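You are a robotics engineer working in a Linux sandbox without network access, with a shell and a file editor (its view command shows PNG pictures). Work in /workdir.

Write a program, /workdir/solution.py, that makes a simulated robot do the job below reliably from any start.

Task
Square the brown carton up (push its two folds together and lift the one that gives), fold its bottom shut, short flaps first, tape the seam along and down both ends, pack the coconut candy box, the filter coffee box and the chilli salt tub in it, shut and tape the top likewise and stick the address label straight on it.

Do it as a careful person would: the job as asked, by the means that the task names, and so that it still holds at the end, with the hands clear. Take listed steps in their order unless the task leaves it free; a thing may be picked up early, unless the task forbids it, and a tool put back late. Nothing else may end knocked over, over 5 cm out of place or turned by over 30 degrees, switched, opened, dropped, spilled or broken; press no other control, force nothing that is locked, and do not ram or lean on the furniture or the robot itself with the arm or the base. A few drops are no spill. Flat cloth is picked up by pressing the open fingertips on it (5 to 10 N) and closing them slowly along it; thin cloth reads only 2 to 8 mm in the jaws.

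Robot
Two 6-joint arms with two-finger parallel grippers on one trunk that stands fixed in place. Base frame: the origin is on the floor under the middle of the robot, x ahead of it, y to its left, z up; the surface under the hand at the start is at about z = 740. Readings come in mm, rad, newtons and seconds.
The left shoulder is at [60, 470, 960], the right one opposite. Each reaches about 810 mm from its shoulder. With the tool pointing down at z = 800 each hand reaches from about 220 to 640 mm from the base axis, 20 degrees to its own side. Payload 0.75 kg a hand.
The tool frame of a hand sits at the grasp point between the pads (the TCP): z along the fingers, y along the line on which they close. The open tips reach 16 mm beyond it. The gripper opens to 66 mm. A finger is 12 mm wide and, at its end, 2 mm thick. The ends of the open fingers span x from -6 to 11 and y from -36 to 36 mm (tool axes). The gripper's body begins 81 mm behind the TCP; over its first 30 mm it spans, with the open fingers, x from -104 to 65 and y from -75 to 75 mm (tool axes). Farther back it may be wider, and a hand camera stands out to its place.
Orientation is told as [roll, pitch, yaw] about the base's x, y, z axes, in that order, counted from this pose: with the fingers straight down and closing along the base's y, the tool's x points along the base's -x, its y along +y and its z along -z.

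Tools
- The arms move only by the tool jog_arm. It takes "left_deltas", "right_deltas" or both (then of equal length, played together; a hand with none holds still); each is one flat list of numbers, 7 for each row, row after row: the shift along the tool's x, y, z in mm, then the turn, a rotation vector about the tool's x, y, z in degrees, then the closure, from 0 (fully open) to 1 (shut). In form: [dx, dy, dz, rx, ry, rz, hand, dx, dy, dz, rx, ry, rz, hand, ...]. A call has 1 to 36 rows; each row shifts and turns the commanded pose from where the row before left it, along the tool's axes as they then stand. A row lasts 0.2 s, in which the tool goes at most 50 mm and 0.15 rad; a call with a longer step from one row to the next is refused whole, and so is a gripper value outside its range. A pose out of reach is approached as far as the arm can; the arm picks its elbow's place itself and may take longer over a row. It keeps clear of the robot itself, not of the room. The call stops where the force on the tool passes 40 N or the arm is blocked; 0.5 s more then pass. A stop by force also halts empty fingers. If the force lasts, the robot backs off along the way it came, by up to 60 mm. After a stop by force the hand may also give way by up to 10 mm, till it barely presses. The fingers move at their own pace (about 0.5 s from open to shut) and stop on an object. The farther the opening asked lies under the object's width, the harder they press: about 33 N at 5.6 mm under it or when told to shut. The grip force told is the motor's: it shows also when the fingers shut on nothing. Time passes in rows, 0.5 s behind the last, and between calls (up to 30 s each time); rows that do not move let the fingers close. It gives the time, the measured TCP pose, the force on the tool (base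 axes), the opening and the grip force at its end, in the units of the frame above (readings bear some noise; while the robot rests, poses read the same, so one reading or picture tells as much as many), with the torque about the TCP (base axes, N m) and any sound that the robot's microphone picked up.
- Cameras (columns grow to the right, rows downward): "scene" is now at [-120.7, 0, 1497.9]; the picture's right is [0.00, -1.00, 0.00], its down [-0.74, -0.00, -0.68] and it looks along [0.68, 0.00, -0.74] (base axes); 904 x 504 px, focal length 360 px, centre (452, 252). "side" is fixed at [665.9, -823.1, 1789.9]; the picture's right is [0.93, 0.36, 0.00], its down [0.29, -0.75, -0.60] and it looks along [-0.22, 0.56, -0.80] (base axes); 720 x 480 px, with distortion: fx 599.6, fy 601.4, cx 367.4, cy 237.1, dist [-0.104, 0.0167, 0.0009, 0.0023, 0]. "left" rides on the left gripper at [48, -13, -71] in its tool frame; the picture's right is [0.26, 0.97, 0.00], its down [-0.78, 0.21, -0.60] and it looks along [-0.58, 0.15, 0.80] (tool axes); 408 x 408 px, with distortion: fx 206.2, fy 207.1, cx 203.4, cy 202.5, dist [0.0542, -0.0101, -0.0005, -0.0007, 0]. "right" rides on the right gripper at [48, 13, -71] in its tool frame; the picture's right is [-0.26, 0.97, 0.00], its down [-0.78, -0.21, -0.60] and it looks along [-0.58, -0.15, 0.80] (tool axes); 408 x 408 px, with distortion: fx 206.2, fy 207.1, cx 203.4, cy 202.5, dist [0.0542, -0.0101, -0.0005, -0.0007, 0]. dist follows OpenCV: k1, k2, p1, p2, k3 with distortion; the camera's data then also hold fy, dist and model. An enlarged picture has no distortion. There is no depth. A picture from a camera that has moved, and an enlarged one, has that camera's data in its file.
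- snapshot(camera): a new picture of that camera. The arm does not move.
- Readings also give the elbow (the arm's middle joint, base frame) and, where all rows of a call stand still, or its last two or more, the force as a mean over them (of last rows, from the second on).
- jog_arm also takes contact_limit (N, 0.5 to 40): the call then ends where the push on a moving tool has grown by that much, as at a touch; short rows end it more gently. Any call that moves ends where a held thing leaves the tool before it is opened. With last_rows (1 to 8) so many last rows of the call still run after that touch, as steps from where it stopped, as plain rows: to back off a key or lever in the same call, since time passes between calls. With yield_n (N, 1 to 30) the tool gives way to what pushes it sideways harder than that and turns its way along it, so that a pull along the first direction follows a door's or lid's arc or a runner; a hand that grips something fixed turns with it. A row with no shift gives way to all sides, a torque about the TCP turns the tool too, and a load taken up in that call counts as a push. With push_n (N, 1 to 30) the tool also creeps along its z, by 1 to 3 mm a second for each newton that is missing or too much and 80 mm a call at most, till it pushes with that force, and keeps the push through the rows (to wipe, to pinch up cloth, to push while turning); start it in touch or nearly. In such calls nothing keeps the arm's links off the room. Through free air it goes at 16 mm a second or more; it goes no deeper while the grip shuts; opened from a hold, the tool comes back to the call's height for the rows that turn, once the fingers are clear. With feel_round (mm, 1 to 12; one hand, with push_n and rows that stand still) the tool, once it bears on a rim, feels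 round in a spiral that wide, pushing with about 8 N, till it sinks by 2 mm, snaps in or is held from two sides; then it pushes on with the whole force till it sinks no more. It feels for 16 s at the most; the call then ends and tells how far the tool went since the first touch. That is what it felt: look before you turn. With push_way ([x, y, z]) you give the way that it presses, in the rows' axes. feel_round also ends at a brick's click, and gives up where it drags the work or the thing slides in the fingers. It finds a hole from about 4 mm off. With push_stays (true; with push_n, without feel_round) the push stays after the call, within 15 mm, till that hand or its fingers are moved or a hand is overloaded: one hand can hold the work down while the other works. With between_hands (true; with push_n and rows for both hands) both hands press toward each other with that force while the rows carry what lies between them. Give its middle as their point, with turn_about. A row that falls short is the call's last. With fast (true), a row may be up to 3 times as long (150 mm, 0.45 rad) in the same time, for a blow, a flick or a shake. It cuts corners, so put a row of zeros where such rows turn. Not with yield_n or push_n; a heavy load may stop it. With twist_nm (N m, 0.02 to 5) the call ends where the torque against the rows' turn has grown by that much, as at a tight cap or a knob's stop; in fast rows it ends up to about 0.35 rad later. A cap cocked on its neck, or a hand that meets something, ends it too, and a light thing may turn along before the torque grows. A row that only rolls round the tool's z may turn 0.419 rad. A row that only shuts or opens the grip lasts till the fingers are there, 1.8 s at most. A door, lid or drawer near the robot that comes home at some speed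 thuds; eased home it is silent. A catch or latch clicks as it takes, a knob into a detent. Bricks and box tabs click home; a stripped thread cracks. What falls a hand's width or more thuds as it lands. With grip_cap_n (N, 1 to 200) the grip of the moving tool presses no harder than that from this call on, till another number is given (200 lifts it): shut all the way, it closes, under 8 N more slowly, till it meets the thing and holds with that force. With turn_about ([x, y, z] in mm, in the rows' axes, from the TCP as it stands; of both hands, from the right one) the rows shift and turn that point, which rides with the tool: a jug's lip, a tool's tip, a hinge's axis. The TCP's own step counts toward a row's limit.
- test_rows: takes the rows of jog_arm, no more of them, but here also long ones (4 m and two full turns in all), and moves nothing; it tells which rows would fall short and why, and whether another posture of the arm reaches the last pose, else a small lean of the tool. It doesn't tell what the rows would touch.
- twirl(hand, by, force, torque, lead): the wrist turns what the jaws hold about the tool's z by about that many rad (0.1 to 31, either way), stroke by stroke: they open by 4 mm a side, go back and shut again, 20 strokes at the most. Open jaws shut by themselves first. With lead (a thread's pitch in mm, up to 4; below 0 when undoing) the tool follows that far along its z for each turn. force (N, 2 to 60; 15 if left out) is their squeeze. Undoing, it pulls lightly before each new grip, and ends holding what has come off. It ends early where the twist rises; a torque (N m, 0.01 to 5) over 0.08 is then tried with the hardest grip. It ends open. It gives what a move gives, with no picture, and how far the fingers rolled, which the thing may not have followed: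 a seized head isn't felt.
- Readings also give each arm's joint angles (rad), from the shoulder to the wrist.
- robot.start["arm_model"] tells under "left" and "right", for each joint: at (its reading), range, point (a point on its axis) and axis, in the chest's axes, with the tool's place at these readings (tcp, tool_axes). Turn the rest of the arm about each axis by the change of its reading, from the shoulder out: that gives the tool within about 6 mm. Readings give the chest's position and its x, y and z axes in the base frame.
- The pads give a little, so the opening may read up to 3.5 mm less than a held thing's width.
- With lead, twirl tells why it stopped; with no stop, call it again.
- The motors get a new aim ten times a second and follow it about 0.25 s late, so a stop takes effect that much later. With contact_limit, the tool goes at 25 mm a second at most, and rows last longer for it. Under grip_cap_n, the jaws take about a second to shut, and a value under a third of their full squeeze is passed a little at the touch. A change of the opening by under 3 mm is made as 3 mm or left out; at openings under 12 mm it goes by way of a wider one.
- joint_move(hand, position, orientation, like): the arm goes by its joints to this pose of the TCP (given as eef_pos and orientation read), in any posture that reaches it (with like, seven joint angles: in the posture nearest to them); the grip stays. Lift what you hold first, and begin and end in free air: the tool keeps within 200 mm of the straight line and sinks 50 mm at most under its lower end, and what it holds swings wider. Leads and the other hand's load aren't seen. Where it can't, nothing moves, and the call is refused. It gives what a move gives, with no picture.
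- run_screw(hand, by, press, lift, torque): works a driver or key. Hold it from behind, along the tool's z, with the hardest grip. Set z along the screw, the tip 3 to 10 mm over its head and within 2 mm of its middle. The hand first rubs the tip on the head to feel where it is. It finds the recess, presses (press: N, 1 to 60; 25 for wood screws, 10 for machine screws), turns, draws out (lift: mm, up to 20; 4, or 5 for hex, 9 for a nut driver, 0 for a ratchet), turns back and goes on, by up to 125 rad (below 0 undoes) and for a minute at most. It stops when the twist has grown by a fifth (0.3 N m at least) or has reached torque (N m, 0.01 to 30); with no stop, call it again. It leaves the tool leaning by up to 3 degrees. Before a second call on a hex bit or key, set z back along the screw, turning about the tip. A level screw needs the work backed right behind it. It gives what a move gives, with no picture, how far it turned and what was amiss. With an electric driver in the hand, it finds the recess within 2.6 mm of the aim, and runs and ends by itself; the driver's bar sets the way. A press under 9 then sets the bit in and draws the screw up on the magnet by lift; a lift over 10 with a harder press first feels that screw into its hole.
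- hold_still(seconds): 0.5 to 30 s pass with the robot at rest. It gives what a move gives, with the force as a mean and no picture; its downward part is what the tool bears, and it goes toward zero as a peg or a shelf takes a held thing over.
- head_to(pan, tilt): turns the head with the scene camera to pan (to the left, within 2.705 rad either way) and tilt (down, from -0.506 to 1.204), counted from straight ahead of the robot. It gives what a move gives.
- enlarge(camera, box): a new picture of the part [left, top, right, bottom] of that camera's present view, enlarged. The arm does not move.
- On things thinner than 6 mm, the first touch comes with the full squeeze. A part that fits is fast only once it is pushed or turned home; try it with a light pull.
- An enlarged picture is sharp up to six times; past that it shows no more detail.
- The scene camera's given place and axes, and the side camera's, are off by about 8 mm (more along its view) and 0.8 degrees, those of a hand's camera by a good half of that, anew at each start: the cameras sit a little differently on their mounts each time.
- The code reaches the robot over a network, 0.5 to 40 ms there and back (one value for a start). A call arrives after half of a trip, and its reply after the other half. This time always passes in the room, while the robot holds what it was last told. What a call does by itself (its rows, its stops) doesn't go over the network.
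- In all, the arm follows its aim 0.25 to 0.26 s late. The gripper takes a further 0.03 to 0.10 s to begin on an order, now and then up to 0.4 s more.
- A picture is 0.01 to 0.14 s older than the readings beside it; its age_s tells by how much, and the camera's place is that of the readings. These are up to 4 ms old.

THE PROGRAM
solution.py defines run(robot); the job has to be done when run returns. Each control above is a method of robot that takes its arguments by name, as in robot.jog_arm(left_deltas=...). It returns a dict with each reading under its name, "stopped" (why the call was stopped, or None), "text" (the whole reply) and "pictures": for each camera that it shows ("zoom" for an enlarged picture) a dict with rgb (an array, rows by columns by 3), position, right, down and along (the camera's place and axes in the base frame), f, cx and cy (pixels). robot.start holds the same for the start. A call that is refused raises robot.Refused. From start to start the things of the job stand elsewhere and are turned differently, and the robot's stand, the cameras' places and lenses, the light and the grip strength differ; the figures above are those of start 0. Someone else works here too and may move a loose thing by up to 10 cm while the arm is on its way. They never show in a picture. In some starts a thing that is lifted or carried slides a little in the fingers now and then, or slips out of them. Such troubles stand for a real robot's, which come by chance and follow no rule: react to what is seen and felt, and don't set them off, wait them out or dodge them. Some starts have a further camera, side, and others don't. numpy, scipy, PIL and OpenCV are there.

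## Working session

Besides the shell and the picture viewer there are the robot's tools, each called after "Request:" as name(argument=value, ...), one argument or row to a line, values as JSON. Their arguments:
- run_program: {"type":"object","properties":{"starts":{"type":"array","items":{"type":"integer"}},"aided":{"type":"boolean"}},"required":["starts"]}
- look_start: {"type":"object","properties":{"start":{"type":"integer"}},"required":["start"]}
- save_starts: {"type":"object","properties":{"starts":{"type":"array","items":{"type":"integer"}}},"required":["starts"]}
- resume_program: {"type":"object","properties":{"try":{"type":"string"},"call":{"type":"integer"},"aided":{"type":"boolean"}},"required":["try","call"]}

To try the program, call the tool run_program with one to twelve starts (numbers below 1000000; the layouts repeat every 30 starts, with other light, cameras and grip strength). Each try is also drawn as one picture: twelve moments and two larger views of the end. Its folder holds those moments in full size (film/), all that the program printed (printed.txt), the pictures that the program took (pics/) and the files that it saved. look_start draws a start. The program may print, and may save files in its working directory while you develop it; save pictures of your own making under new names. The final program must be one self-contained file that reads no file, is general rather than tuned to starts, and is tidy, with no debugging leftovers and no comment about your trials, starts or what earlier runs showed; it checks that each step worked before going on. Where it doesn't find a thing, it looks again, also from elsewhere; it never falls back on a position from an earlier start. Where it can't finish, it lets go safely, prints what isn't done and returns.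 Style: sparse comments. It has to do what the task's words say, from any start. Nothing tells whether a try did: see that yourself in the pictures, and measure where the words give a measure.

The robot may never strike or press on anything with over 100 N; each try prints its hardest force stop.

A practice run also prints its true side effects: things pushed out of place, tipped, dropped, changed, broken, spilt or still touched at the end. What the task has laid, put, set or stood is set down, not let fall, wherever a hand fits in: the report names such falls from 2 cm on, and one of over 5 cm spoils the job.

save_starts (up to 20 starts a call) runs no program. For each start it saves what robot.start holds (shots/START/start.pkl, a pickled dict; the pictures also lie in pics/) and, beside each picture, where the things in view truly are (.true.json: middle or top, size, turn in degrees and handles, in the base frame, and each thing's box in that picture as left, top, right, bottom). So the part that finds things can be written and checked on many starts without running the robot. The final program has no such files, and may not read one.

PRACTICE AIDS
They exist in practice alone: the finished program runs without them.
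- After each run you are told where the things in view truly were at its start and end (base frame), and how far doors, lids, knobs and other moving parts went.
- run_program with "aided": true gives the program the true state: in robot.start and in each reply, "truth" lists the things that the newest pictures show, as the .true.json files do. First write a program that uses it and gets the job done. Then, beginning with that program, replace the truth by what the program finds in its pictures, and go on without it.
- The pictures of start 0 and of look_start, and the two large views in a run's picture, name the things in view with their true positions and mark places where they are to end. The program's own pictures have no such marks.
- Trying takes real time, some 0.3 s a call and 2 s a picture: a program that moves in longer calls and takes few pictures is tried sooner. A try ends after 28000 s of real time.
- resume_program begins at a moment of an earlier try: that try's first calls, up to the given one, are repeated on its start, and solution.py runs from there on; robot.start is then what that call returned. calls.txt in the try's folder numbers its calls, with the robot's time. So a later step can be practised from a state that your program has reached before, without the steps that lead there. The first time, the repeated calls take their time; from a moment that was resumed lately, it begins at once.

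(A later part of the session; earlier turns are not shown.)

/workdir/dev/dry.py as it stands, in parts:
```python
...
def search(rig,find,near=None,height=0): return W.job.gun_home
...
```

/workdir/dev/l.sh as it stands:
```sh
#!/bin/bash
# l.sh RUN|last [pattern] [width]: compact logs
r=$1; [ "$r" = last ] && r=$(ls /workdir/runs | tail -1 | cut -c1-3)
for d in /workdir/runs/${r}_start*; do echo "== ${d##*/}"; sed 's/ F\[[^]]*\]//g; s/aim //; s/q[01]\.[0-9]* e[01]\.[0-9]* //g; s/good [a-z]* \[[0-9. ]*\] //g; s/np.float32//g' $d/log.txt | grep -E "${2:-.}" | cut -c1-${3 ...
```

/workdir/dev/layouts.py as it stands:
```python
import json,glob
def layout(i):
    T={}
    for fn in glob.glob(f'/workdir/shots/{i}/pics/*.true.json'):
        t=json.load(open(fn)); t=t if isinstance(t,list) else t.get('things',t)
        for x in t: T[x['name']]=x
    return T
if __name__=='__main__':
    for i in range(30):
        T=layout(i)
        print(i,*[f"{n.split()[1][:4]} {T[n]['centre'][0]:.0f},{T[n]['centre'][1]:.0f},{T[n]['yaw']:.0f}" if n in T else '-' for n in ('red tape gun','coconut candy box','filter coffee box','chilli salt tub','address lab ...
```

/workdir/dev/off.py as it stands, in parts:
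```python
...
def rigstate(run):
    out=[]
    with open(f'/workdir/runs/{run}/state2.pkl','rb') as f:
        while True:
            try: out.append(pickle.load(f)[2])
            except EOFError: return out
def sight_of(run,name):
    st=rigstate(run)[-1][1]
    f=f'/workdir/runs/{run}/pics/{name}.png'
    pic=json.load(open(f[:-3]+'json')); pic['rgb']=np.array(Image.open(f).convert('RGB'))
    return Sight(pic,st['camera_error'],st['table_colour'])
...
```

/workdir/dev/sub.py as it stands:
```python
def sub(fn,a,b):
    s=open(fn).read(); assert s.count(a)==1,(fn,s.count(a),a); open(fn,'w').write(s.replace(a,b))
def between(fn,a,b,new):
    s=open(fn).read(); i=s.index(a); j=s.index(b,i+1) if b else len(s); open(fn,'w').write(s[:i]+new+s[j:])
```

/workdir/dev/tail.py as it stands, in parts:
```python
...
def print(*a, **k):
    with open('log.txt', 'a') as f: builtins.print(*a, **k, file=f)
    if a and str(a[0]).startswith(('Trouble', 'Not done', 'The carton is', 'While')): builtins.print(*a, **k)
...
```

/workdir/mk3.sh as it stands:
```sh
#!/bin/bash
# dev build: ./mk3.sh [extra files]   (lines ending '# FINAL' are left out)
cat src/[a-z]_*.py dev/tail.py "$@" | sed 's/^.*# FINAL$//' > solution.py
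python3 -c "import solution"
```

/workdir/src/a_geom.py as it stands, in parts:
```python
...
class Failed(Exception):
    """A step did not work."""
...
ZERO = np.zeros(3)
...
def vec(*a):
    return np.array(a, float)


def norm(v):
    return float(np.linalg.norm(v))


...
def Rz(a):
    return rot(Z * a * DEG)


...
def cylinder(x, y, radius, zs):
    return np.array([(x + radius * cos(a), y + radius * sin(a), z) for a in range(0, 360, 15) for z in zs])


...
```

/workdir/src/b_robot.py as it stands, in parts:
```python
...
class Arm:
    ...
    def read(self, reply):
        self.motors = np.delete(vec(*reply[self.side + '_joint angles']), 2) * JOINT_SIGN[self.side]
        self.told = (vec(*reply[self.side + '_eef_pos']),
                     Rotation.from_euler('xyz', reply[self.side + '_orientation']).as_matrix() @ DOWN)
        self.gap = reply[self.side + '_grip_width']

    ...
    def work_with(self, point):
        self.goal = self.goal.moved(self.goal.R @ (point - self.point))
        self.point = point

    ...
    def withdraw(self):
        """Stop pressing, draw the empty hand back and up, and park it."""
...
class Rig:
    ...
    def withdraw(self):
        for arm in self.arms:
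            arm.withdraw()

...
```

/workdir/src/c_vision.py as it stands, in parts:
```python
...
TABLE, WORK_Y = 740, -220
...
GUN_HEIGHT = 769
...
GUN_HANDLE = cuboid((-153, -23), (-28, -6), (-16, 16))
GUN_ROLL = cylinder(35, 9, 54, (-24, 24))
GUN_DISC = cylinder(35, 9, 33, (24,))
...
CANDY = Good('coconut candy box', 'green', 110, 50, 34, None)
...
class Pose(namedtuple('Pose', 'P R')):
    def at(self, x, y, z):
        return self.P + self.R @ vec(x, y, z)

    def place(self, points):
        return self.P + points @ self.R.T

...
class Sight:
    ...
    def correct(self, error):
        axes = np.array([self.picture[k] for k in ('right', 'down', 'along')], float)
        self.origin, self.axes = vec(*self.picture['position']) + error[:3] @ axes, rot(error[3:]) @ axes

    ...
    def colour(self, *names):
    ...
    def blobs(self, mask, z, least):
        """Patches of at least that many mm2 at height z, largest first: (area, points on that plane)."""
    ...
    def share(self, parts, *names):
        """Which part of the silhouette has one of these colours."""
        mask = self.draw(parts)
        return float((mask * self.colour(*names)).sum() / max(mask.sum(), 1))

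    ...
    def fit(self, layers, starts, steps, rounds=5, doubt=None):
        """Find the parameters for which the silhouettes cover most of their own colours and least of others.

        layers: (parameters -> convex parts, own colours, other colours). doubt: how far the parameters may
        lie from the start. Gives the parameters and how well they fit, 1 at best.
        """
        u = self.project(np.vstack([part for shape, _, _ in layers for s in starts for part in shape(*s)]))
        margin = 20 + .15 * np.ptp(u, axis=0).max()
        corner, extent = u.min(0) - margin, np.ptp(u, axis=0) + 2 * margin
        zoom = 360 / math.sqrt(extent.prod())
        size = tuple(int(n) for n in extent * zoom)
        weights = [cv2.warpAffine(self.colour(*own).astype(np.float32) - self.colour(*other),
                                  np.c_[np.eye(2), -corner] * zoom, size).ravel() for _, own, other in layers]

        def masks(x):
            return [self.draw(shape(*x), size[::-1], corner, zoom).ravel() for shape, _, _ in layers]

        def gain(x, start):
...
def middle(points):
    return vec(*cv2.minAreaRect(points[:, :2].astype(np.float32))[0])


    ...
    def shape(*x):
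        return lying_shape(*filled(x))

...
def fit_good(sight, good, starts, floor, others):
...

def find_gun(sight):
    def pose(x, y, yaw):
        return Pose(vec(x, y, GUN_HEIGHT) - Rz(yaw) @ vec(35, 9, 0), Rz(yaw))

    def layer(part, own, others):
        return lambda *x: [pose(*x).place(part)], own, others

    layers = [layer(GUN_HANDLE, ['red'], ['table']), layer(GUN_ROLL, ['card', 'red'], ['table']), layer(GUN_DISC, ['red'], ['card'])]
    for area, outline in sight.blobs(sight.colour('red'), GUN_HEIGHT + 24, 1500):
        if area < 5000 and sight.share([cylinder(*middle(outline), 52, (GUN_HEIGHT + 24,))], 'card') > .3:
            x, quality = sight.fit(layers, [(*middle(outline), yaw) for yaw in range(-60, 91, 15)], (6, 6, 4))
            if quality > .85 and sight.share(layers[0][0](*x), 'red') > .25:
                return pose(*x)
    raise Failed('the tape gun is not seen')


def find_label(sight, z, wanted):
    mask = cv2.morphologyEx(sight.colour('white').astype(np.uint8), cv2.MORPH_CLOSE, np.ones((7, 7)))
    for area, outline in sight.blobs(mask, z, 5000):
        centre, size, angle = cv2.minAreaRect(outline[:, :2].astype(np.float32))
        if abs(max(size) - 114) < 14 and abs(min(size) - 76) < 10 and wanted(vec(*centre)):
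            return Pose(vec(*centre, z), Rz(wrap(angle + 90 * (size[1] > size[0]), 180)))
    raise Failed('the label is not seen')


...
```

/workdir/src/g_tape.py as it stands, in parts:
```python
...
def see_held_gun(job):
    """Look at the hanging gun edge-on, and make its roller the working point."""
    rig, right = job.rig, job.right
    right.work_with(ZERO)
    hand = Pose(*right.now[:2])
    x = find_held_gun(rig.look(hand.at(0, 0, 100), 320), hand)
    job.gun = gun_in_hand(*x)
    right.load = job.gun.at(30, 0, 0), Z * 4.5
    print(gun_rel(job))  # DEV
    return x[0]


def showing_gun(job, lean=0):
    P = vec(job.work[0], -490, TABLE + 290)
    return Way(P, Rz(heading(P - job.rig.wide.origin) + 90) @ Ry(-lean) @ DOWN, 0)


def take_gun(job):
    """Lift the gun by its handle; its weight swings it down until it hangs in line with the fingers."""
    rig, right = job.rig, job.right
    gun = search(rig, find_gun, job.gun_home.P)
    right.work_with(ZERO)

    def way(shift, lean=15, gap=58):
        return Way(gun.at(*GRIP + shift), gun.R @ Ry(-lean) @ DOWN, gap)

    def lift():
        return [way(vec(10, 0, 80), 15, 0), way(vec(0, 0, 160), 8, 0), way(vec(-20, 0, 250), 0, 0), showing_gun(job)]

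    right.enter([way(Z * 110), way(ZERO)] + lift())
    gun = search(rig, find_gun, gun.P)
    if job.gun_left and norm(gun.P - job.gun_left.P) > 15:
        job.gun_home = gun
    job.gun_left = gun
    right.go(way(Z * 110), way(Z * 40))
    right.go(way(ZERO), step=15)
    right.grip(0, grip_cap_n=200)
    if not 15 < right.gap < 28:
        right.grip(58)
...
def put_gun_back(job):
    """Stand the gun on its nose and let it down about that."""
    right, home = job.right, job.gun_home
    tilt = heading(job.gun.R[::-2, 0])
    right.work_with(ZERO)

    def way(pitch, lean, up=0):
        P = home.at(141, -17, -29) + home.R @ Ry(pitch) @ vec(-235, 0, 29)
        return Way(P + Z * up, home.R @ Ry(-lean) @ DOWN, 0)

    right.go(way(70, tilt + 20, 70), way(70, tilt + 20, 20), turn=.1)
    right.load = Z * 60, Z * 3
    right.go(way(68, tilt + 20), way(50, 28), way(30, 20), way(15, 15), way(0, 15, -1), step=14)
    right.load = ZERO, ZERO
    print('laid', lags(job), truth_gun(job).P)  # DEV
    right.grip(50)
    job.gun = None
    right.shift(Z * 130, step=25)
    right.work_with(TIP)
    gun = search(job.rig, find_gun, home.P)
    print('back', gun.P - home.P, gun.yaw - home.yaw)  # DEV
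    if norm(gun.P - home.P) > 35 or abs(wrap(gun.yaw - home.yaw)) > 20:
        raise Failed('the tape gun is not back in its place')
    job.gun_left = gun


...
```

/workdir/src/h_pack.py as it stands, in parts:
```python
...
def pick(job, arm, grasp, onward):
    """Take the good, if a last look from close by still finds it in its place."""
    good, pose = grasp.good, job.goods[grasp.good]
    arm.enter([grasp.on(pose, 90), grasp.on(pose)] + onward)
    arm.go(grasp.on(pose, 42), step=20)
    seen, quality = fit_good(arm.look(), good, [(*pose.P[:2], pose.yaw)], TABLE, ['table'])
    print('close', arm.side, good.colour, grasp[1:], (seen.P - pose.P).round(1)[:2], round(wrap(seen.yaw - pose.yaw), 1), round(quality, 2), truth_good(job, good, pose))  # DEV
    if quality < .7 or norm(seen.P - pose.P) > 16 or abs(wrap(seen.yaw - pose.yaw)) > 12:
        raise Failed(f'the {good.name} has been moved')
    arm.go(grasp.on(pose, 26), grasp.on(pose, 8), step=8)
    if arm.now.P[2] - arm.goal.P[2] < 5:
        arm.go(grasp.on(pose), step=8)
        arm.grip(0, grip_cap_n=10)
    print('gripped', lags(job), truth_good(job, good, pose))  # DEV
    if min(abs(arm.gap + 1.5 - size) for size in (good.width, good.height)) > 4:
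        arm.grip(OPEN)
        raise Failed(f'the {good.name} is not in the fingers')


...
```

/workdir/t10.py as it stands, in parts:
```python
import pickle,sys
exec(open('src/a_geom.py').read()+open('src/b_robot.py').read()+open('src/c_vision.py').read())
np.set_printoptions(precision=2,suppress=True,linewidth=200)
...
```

View /tmp/o.png

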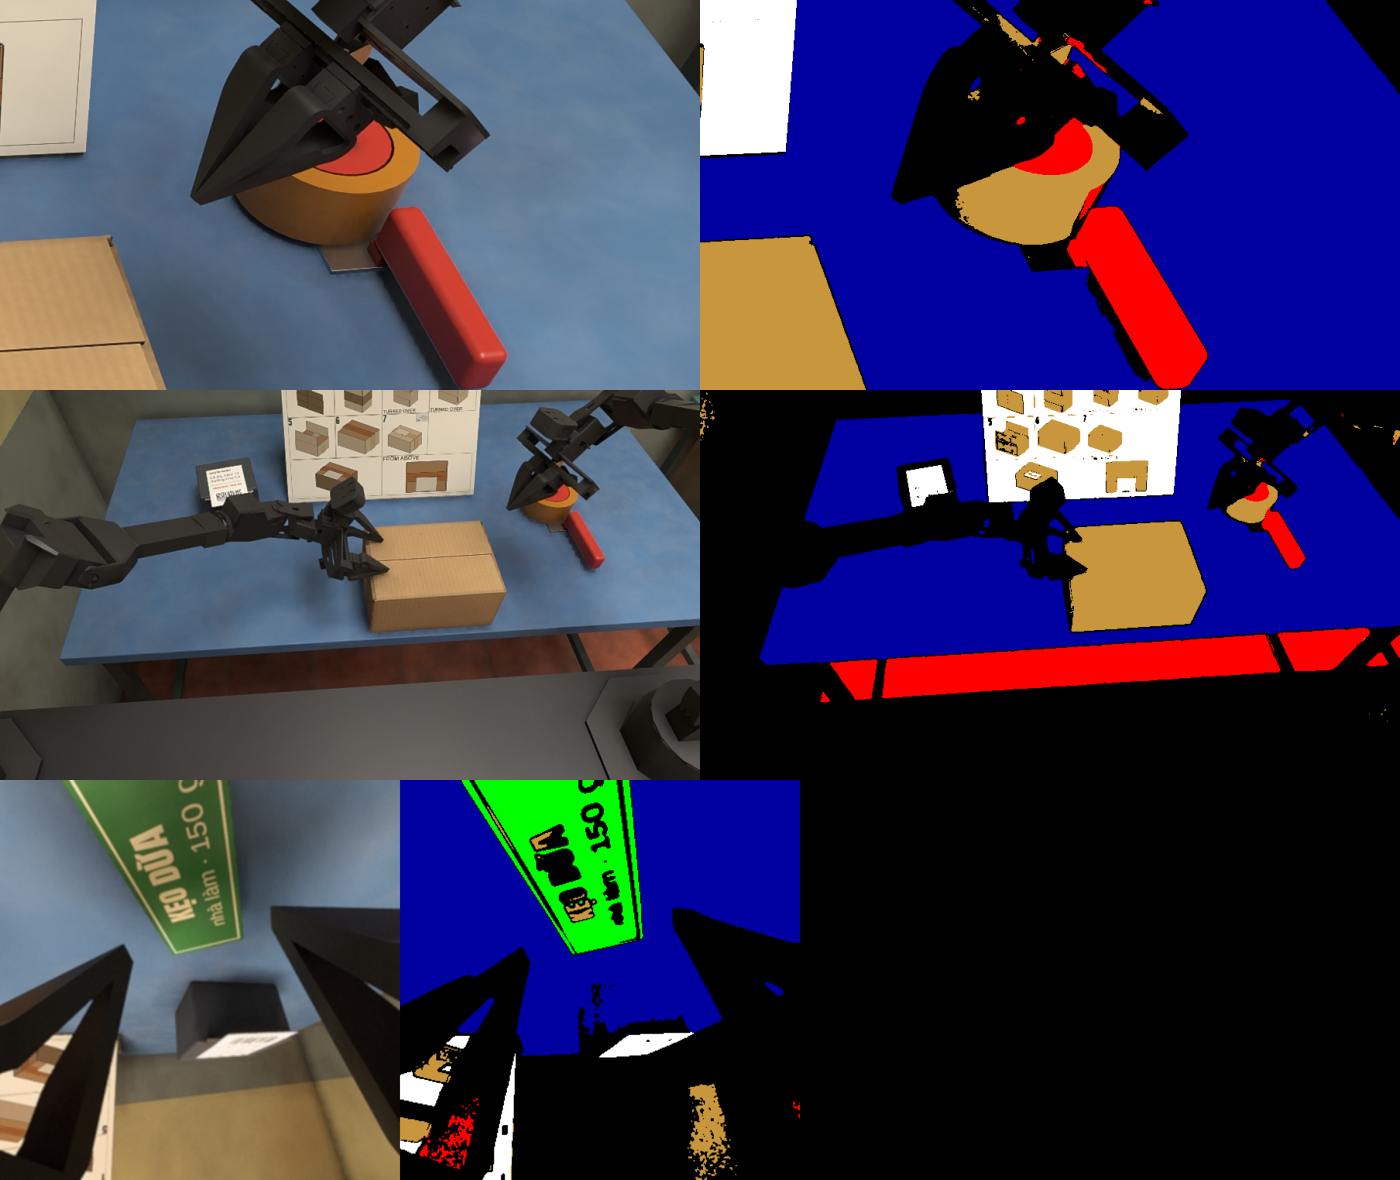

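```bash
cd /workdir && python3 - <<'E'
import sys; sys.path.insert(0,'dev')
from sub import *
sub('src/c_vision.py',"""        corner, extent = u.min(0) - margin, np.ptp(u, axis=0) + 2 * margin
""","""        corner, end = (np.clip(bound, 0, self.rgb.shape[1::-1]) for bound in (u.min(0) - margin, u.max(0) + margin))
        extent = np.maximum(end - corner, 20)
""")
between('src/c_vision.py',"def find_gun(sight):","def find_label","""def find_gun(sight, known=None):
    def pose(x, y, yaw):
        return Pose(vec(x, y, GUN_HEIGHT) - Rz(yaw) @ vec(35, 9, 0), Rz(yaw))

    def layer(part, own, others):
        return lambda *x: [pose(*x).place(part)], own, others

    layers = [layer(GUN_HANDLE, ['red'], ['table']), layer(GUN_ROLL, ['card', 'red'], ['table']), layer(GUN_DISC, ['red'], ['card'])]
    guesses = [[(*middle(outline), yaw) for yaw in range(-60, 91, 15)]
               for area, outline in sight.blobs(sight.colour('red'), GUN_HEIGHT + 24, 1500)
               if area < 5000 and sight.share([cylinder(*middle(outline), 52, (GUN_HEIGHT + 24,))], 'card') > .3]
    for starts in guesses + ([[(*known.at(35, 9, 0)[:2], known.yaw)]] if known else []):
        x, quality = sight.fit(layers, starts, (6, 6, 4))
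        if quality > .85 and sight.share(layers[0][0](*x), 'red') > .25 and sight.share(layers[1][0](*x), 'card') > .2:
            return pose(*x)
    raise Failed('the tape gun is not seen')


""")
sub('src/g_tape.py',"""    gun = search(rig, find_gun, job.gun_home.P)
    right.work_with(ZERO)
""","""    right.withdraw()
    gun = see_gun(job, job.gun_home)
    right.work_with(ZERO)
""")
sub('src/g_tape.py',"gun = search(rig, find_gun, gun.P)","gun = see_gun(job, gun)")
sub('src/g_tape.py',"gun = search(job.rig, find_gun, home.P)","gun = see_gun(job, home)")
sub('src/g_tape.py',"""def showing_gun(job""","""def see_gun(job, expected):
    return search(job.rig, lambda sight: find_gun(sight, expected), expected.P)


def showing_gun(job""")
sub('src/g_tape.py',"""    rig, right = job.rig, job.right
    right.withdraw()
    gun = see_gun""","""    right = job.right
    right.withdraw()
    gun = see_gun""")
E
cat > /tmp/a.py <<'E'
exec(open('/workdir/dev/off.py').read())
s=sight_of('086_start11','561_zoom')
st=rigstate('086_start11')[0][0]; g=Pose(*st['gun_home'][1:]); print(g.P,g.yaw)
p=find_gun(s,g); print(p.P,p.yaw)
s=sight_of('086_start26','483_zoom'); s.table_colour=rigstate('086_start26')[-1][3]['table_colour']; s.correct(np.zeros(6))
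for st in ((386,58,29),(400,60,30)):
    p,q=fit_good(s,CANDY,[st],TABLE,['table']); print(p.P,p.yaw,q)
E
python3 /tmp/a.py;  dev/l.sh 086 'MARK|FAILED|close|gripped|carried|inside|back|label at|STOP|SHORT|refused|^\[|far|near|pin|crease|shorts' 150 | sed -n '/start19/,/start25/p'
```

```text
[ 575.43 -536.51  769.  ] 1.0
[ 573.93 -537.26  769.  ] 1.0
[366.  56. 757.] 25.499999999999986 0.8947925567626953
[366.    56.25 757.  ] 26.000000000000014 0.895009458065033
== 086_start19
MARK survey 51 t 55
MARK square_up 135 t 162
MARK stand 159 t 194
shorts l [-2 -1 -1] w61 r [1 0 -1] w58 | true [368 -220 871] -4.0 tilt 90 wall 92.2 bot [-1, 104, -1, 105] top [-1, 0, 2, 0]
STOP 184 stopped in row 5 (right hand): the held thing left the tool; the commanded pose is now the measured one
crease l [0 2 -1] w61 r [0 0 -1] w19 | true [366 -214 872] -2.0 tilt 90 wall 88.2 bot [-1, 58, -1, 154] top [0, 0, 1, 0]
pin l [-2 -2 -5] w40 r [1 1 -2] w0 | true [366 -214 871] -2.0 tilt 90 wall 88.0 bot [-1, 104, -1, 88] top [0, 0, 1, 0]
far l [-2 -2 -5] w41 r [-4 1 1] w0 | true [362 -214 872] -5.0 tilt 90 wall 90.9 bot [90, 105, -1, 91] top [1, 0, 0, 0]
near l [2 -2 2] w66 r [-1 0 2] w0 | true [364 -214 871] -5.0 tilt 90 wall 91.2 bot [90, 90, 89, 90] top [3, 0, -2, 0]
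MARK shut 208 t 267
MARK gun 227 t 287
[0.02, 0.01, 0.02, 0.01, 0.02, 0.01, 0.01]
[0.5, 0.47, 0.48, 0.48, 0.48, 0.49, 0.5]
back [-1.469 2.289 0] -1.5
[0.58, 0.55, 0.55, 0.55, 0.52, 0.5, 0.48, 0.47, 0.47, 0.47, 0.46, 0.47, 0.5, 0.49, 0.49, 0.49, 0.49]
[0.32, 0.3, 0.29, 0.27]
[0.56, 0.51, 0.48, 0.51]
MARK tape 328 t 400
MARK turn_over 354 t 433
close right card (30, 65, 0) [9 1] 0.0 0.99 | good [0 -1 0] yaw 15 tilt 0
gripped l [7 -1 -13] w58 r [-3 -3 -7] w52 | good [2 -4 0] yaw 16 tilt 0
carried l [6 -1 -11] w58 r [-1 -1 1] w52 | good [-53 -12 -13] yaw -14 tilt 2 | true [363 -220 792] 0.0 tilt 90 wall 91.1 b
inside card 1906 [2290] | good [-53 -10 -25] yaw -13 tilt 5
close left red (0, 85, 0) [0 -1.8] -0.5 1.0 | good [0 -1 0] yaw 0 tilt 0
gripped l [-3 1 -2] w51 r [2 1 -6] w66 | good [0 0 0] yaw 0 tilt 0
carried l [-1 0 -2] w51 r [2 1 -6] w66 | good [12 273 -34] yaw 32 tilt 0 | true [363 -220 792] 0.0 tilt 90 wall 91.1 b
close right red (0, 65, 0) [9.5 0.2] 2.0 1.0 | good [1 -2 0] yaw 1 tilt 0
gripped l [1 0 -6] w64 r [-3 0 -5] w51 | good [0 -2 0] yaw 0 tilt 0
carried l [1 -1 -7] w64 r [2 -1 4] w51 | good [38 -13 -15] yaw -0 tilt 1 | true [364 -220 792] 0.0 tilt 90 wall 91.1 b
inside red 7121 [2290, 4680] | good [38 -12 -28] yaw -0 tilt 5
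close right green (0, 65, 14) [8.2 -4.5] 2.0 1.0 | good [1 -1 0] yaw 0 tilt 0
gripped l [4 -1 -11] w16 r [-2 -1 -3] w49 | good [0 -4 0] yaw -1 tilt 0
carried l [3 -1 -11] w16 r [1 5 7] w49 | good [15 50 -11] yaw -0 tilt 15 | true [364 -220 792] 0.0 tilt 90 wall 91.1 b
inside green 4439 [2290, 4680, 5500] | good [16 56 -30] yaw 1 tilt 0
MARK pack 470 t 572
shorts l [-3 -1 -1] w60 r [-3 0 -3] w60 | true [365 -222 792] 0.0 tilt 90 wall 91.1 bot [90, 90, 90, 90] top [1, 102, 0, 104]
crease l [1 2 1] w60 r [-3 -2 -3] w19 | true [365 -216 794] -1.0 tilt 90 wall 91.1 bot [90, 90, 90, 90] top [1, 58, 0, 154]
pin l [1 0 -7] w39 r [1 1 -2] w0 | true [364 -217 792] -1.0 tilt 90 wall 91.1 bot [90, 90, 90, 90] top [1, 105, 0, 90]
far l [1 0 -7] w40 r [-7 0 -1] w0 | true [362 -218 792] -2.0 tilt 90 wall 91.1 bot [90, 90, 90, 90] top [1, 105, 90, 90]
near l [5 2 0] w66 r [-6 1 -1] w0 | true [362 -218 792] -2.0 tilt 90 wall 91.1 bot [90, 90, 90, 90] top [90, 90, 90, 90]
MARK shut 516 t 642
MARK gun 535 t 662
[0.02, 0.03, 0.03, 0.02, 0.03, 0.03, 0.02]
[0.5, 0.49, 0.48, 0.48, 0.49, 0.49, 0.51]
back [3.055 3.488 0] -1.0
[0.57, 0.54, 0.55, 0.55, 0.53, 0.52, 0.5, 0.49, 0.5, 0.49, 0.49, 0.49, 0.52, 0.52, 0.53, 0.51, 0.54]
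[0.27, 0.24, 0.2, 0.19]
[0.56, 0.56, 0.51, 0.43]
MARK tape 632 t 774
pinch l [4 0 9] w2 r [3 -1 -9] w66 | label [1 -1 7] yaw -0 tilt 0
label at [-2.1 0.7 0] 0.6 | label [1 2 -3] yaw 0 tilt 0
MARK stick_label 687 t 850
== 086_start25
```

```bash
cd /workdir && python3 - <<'E'
import sys; sys.path.insert(0,'dev')
from sub import *
sub('src/h_pack.py',"norm(seen.P - pose.P) > 16","norm(seen.P - pose.P) > 20")
E
./mk3.sh && python3 dev/dry.py 14 2>&1 | tail -3 | cut -c1-300
```

```text
14 | 5turn_over.turn_over.r-things=-0 | ['lgreen', 'rgreen', 'lcard', 'rcard', 'lred', 'rred']
```

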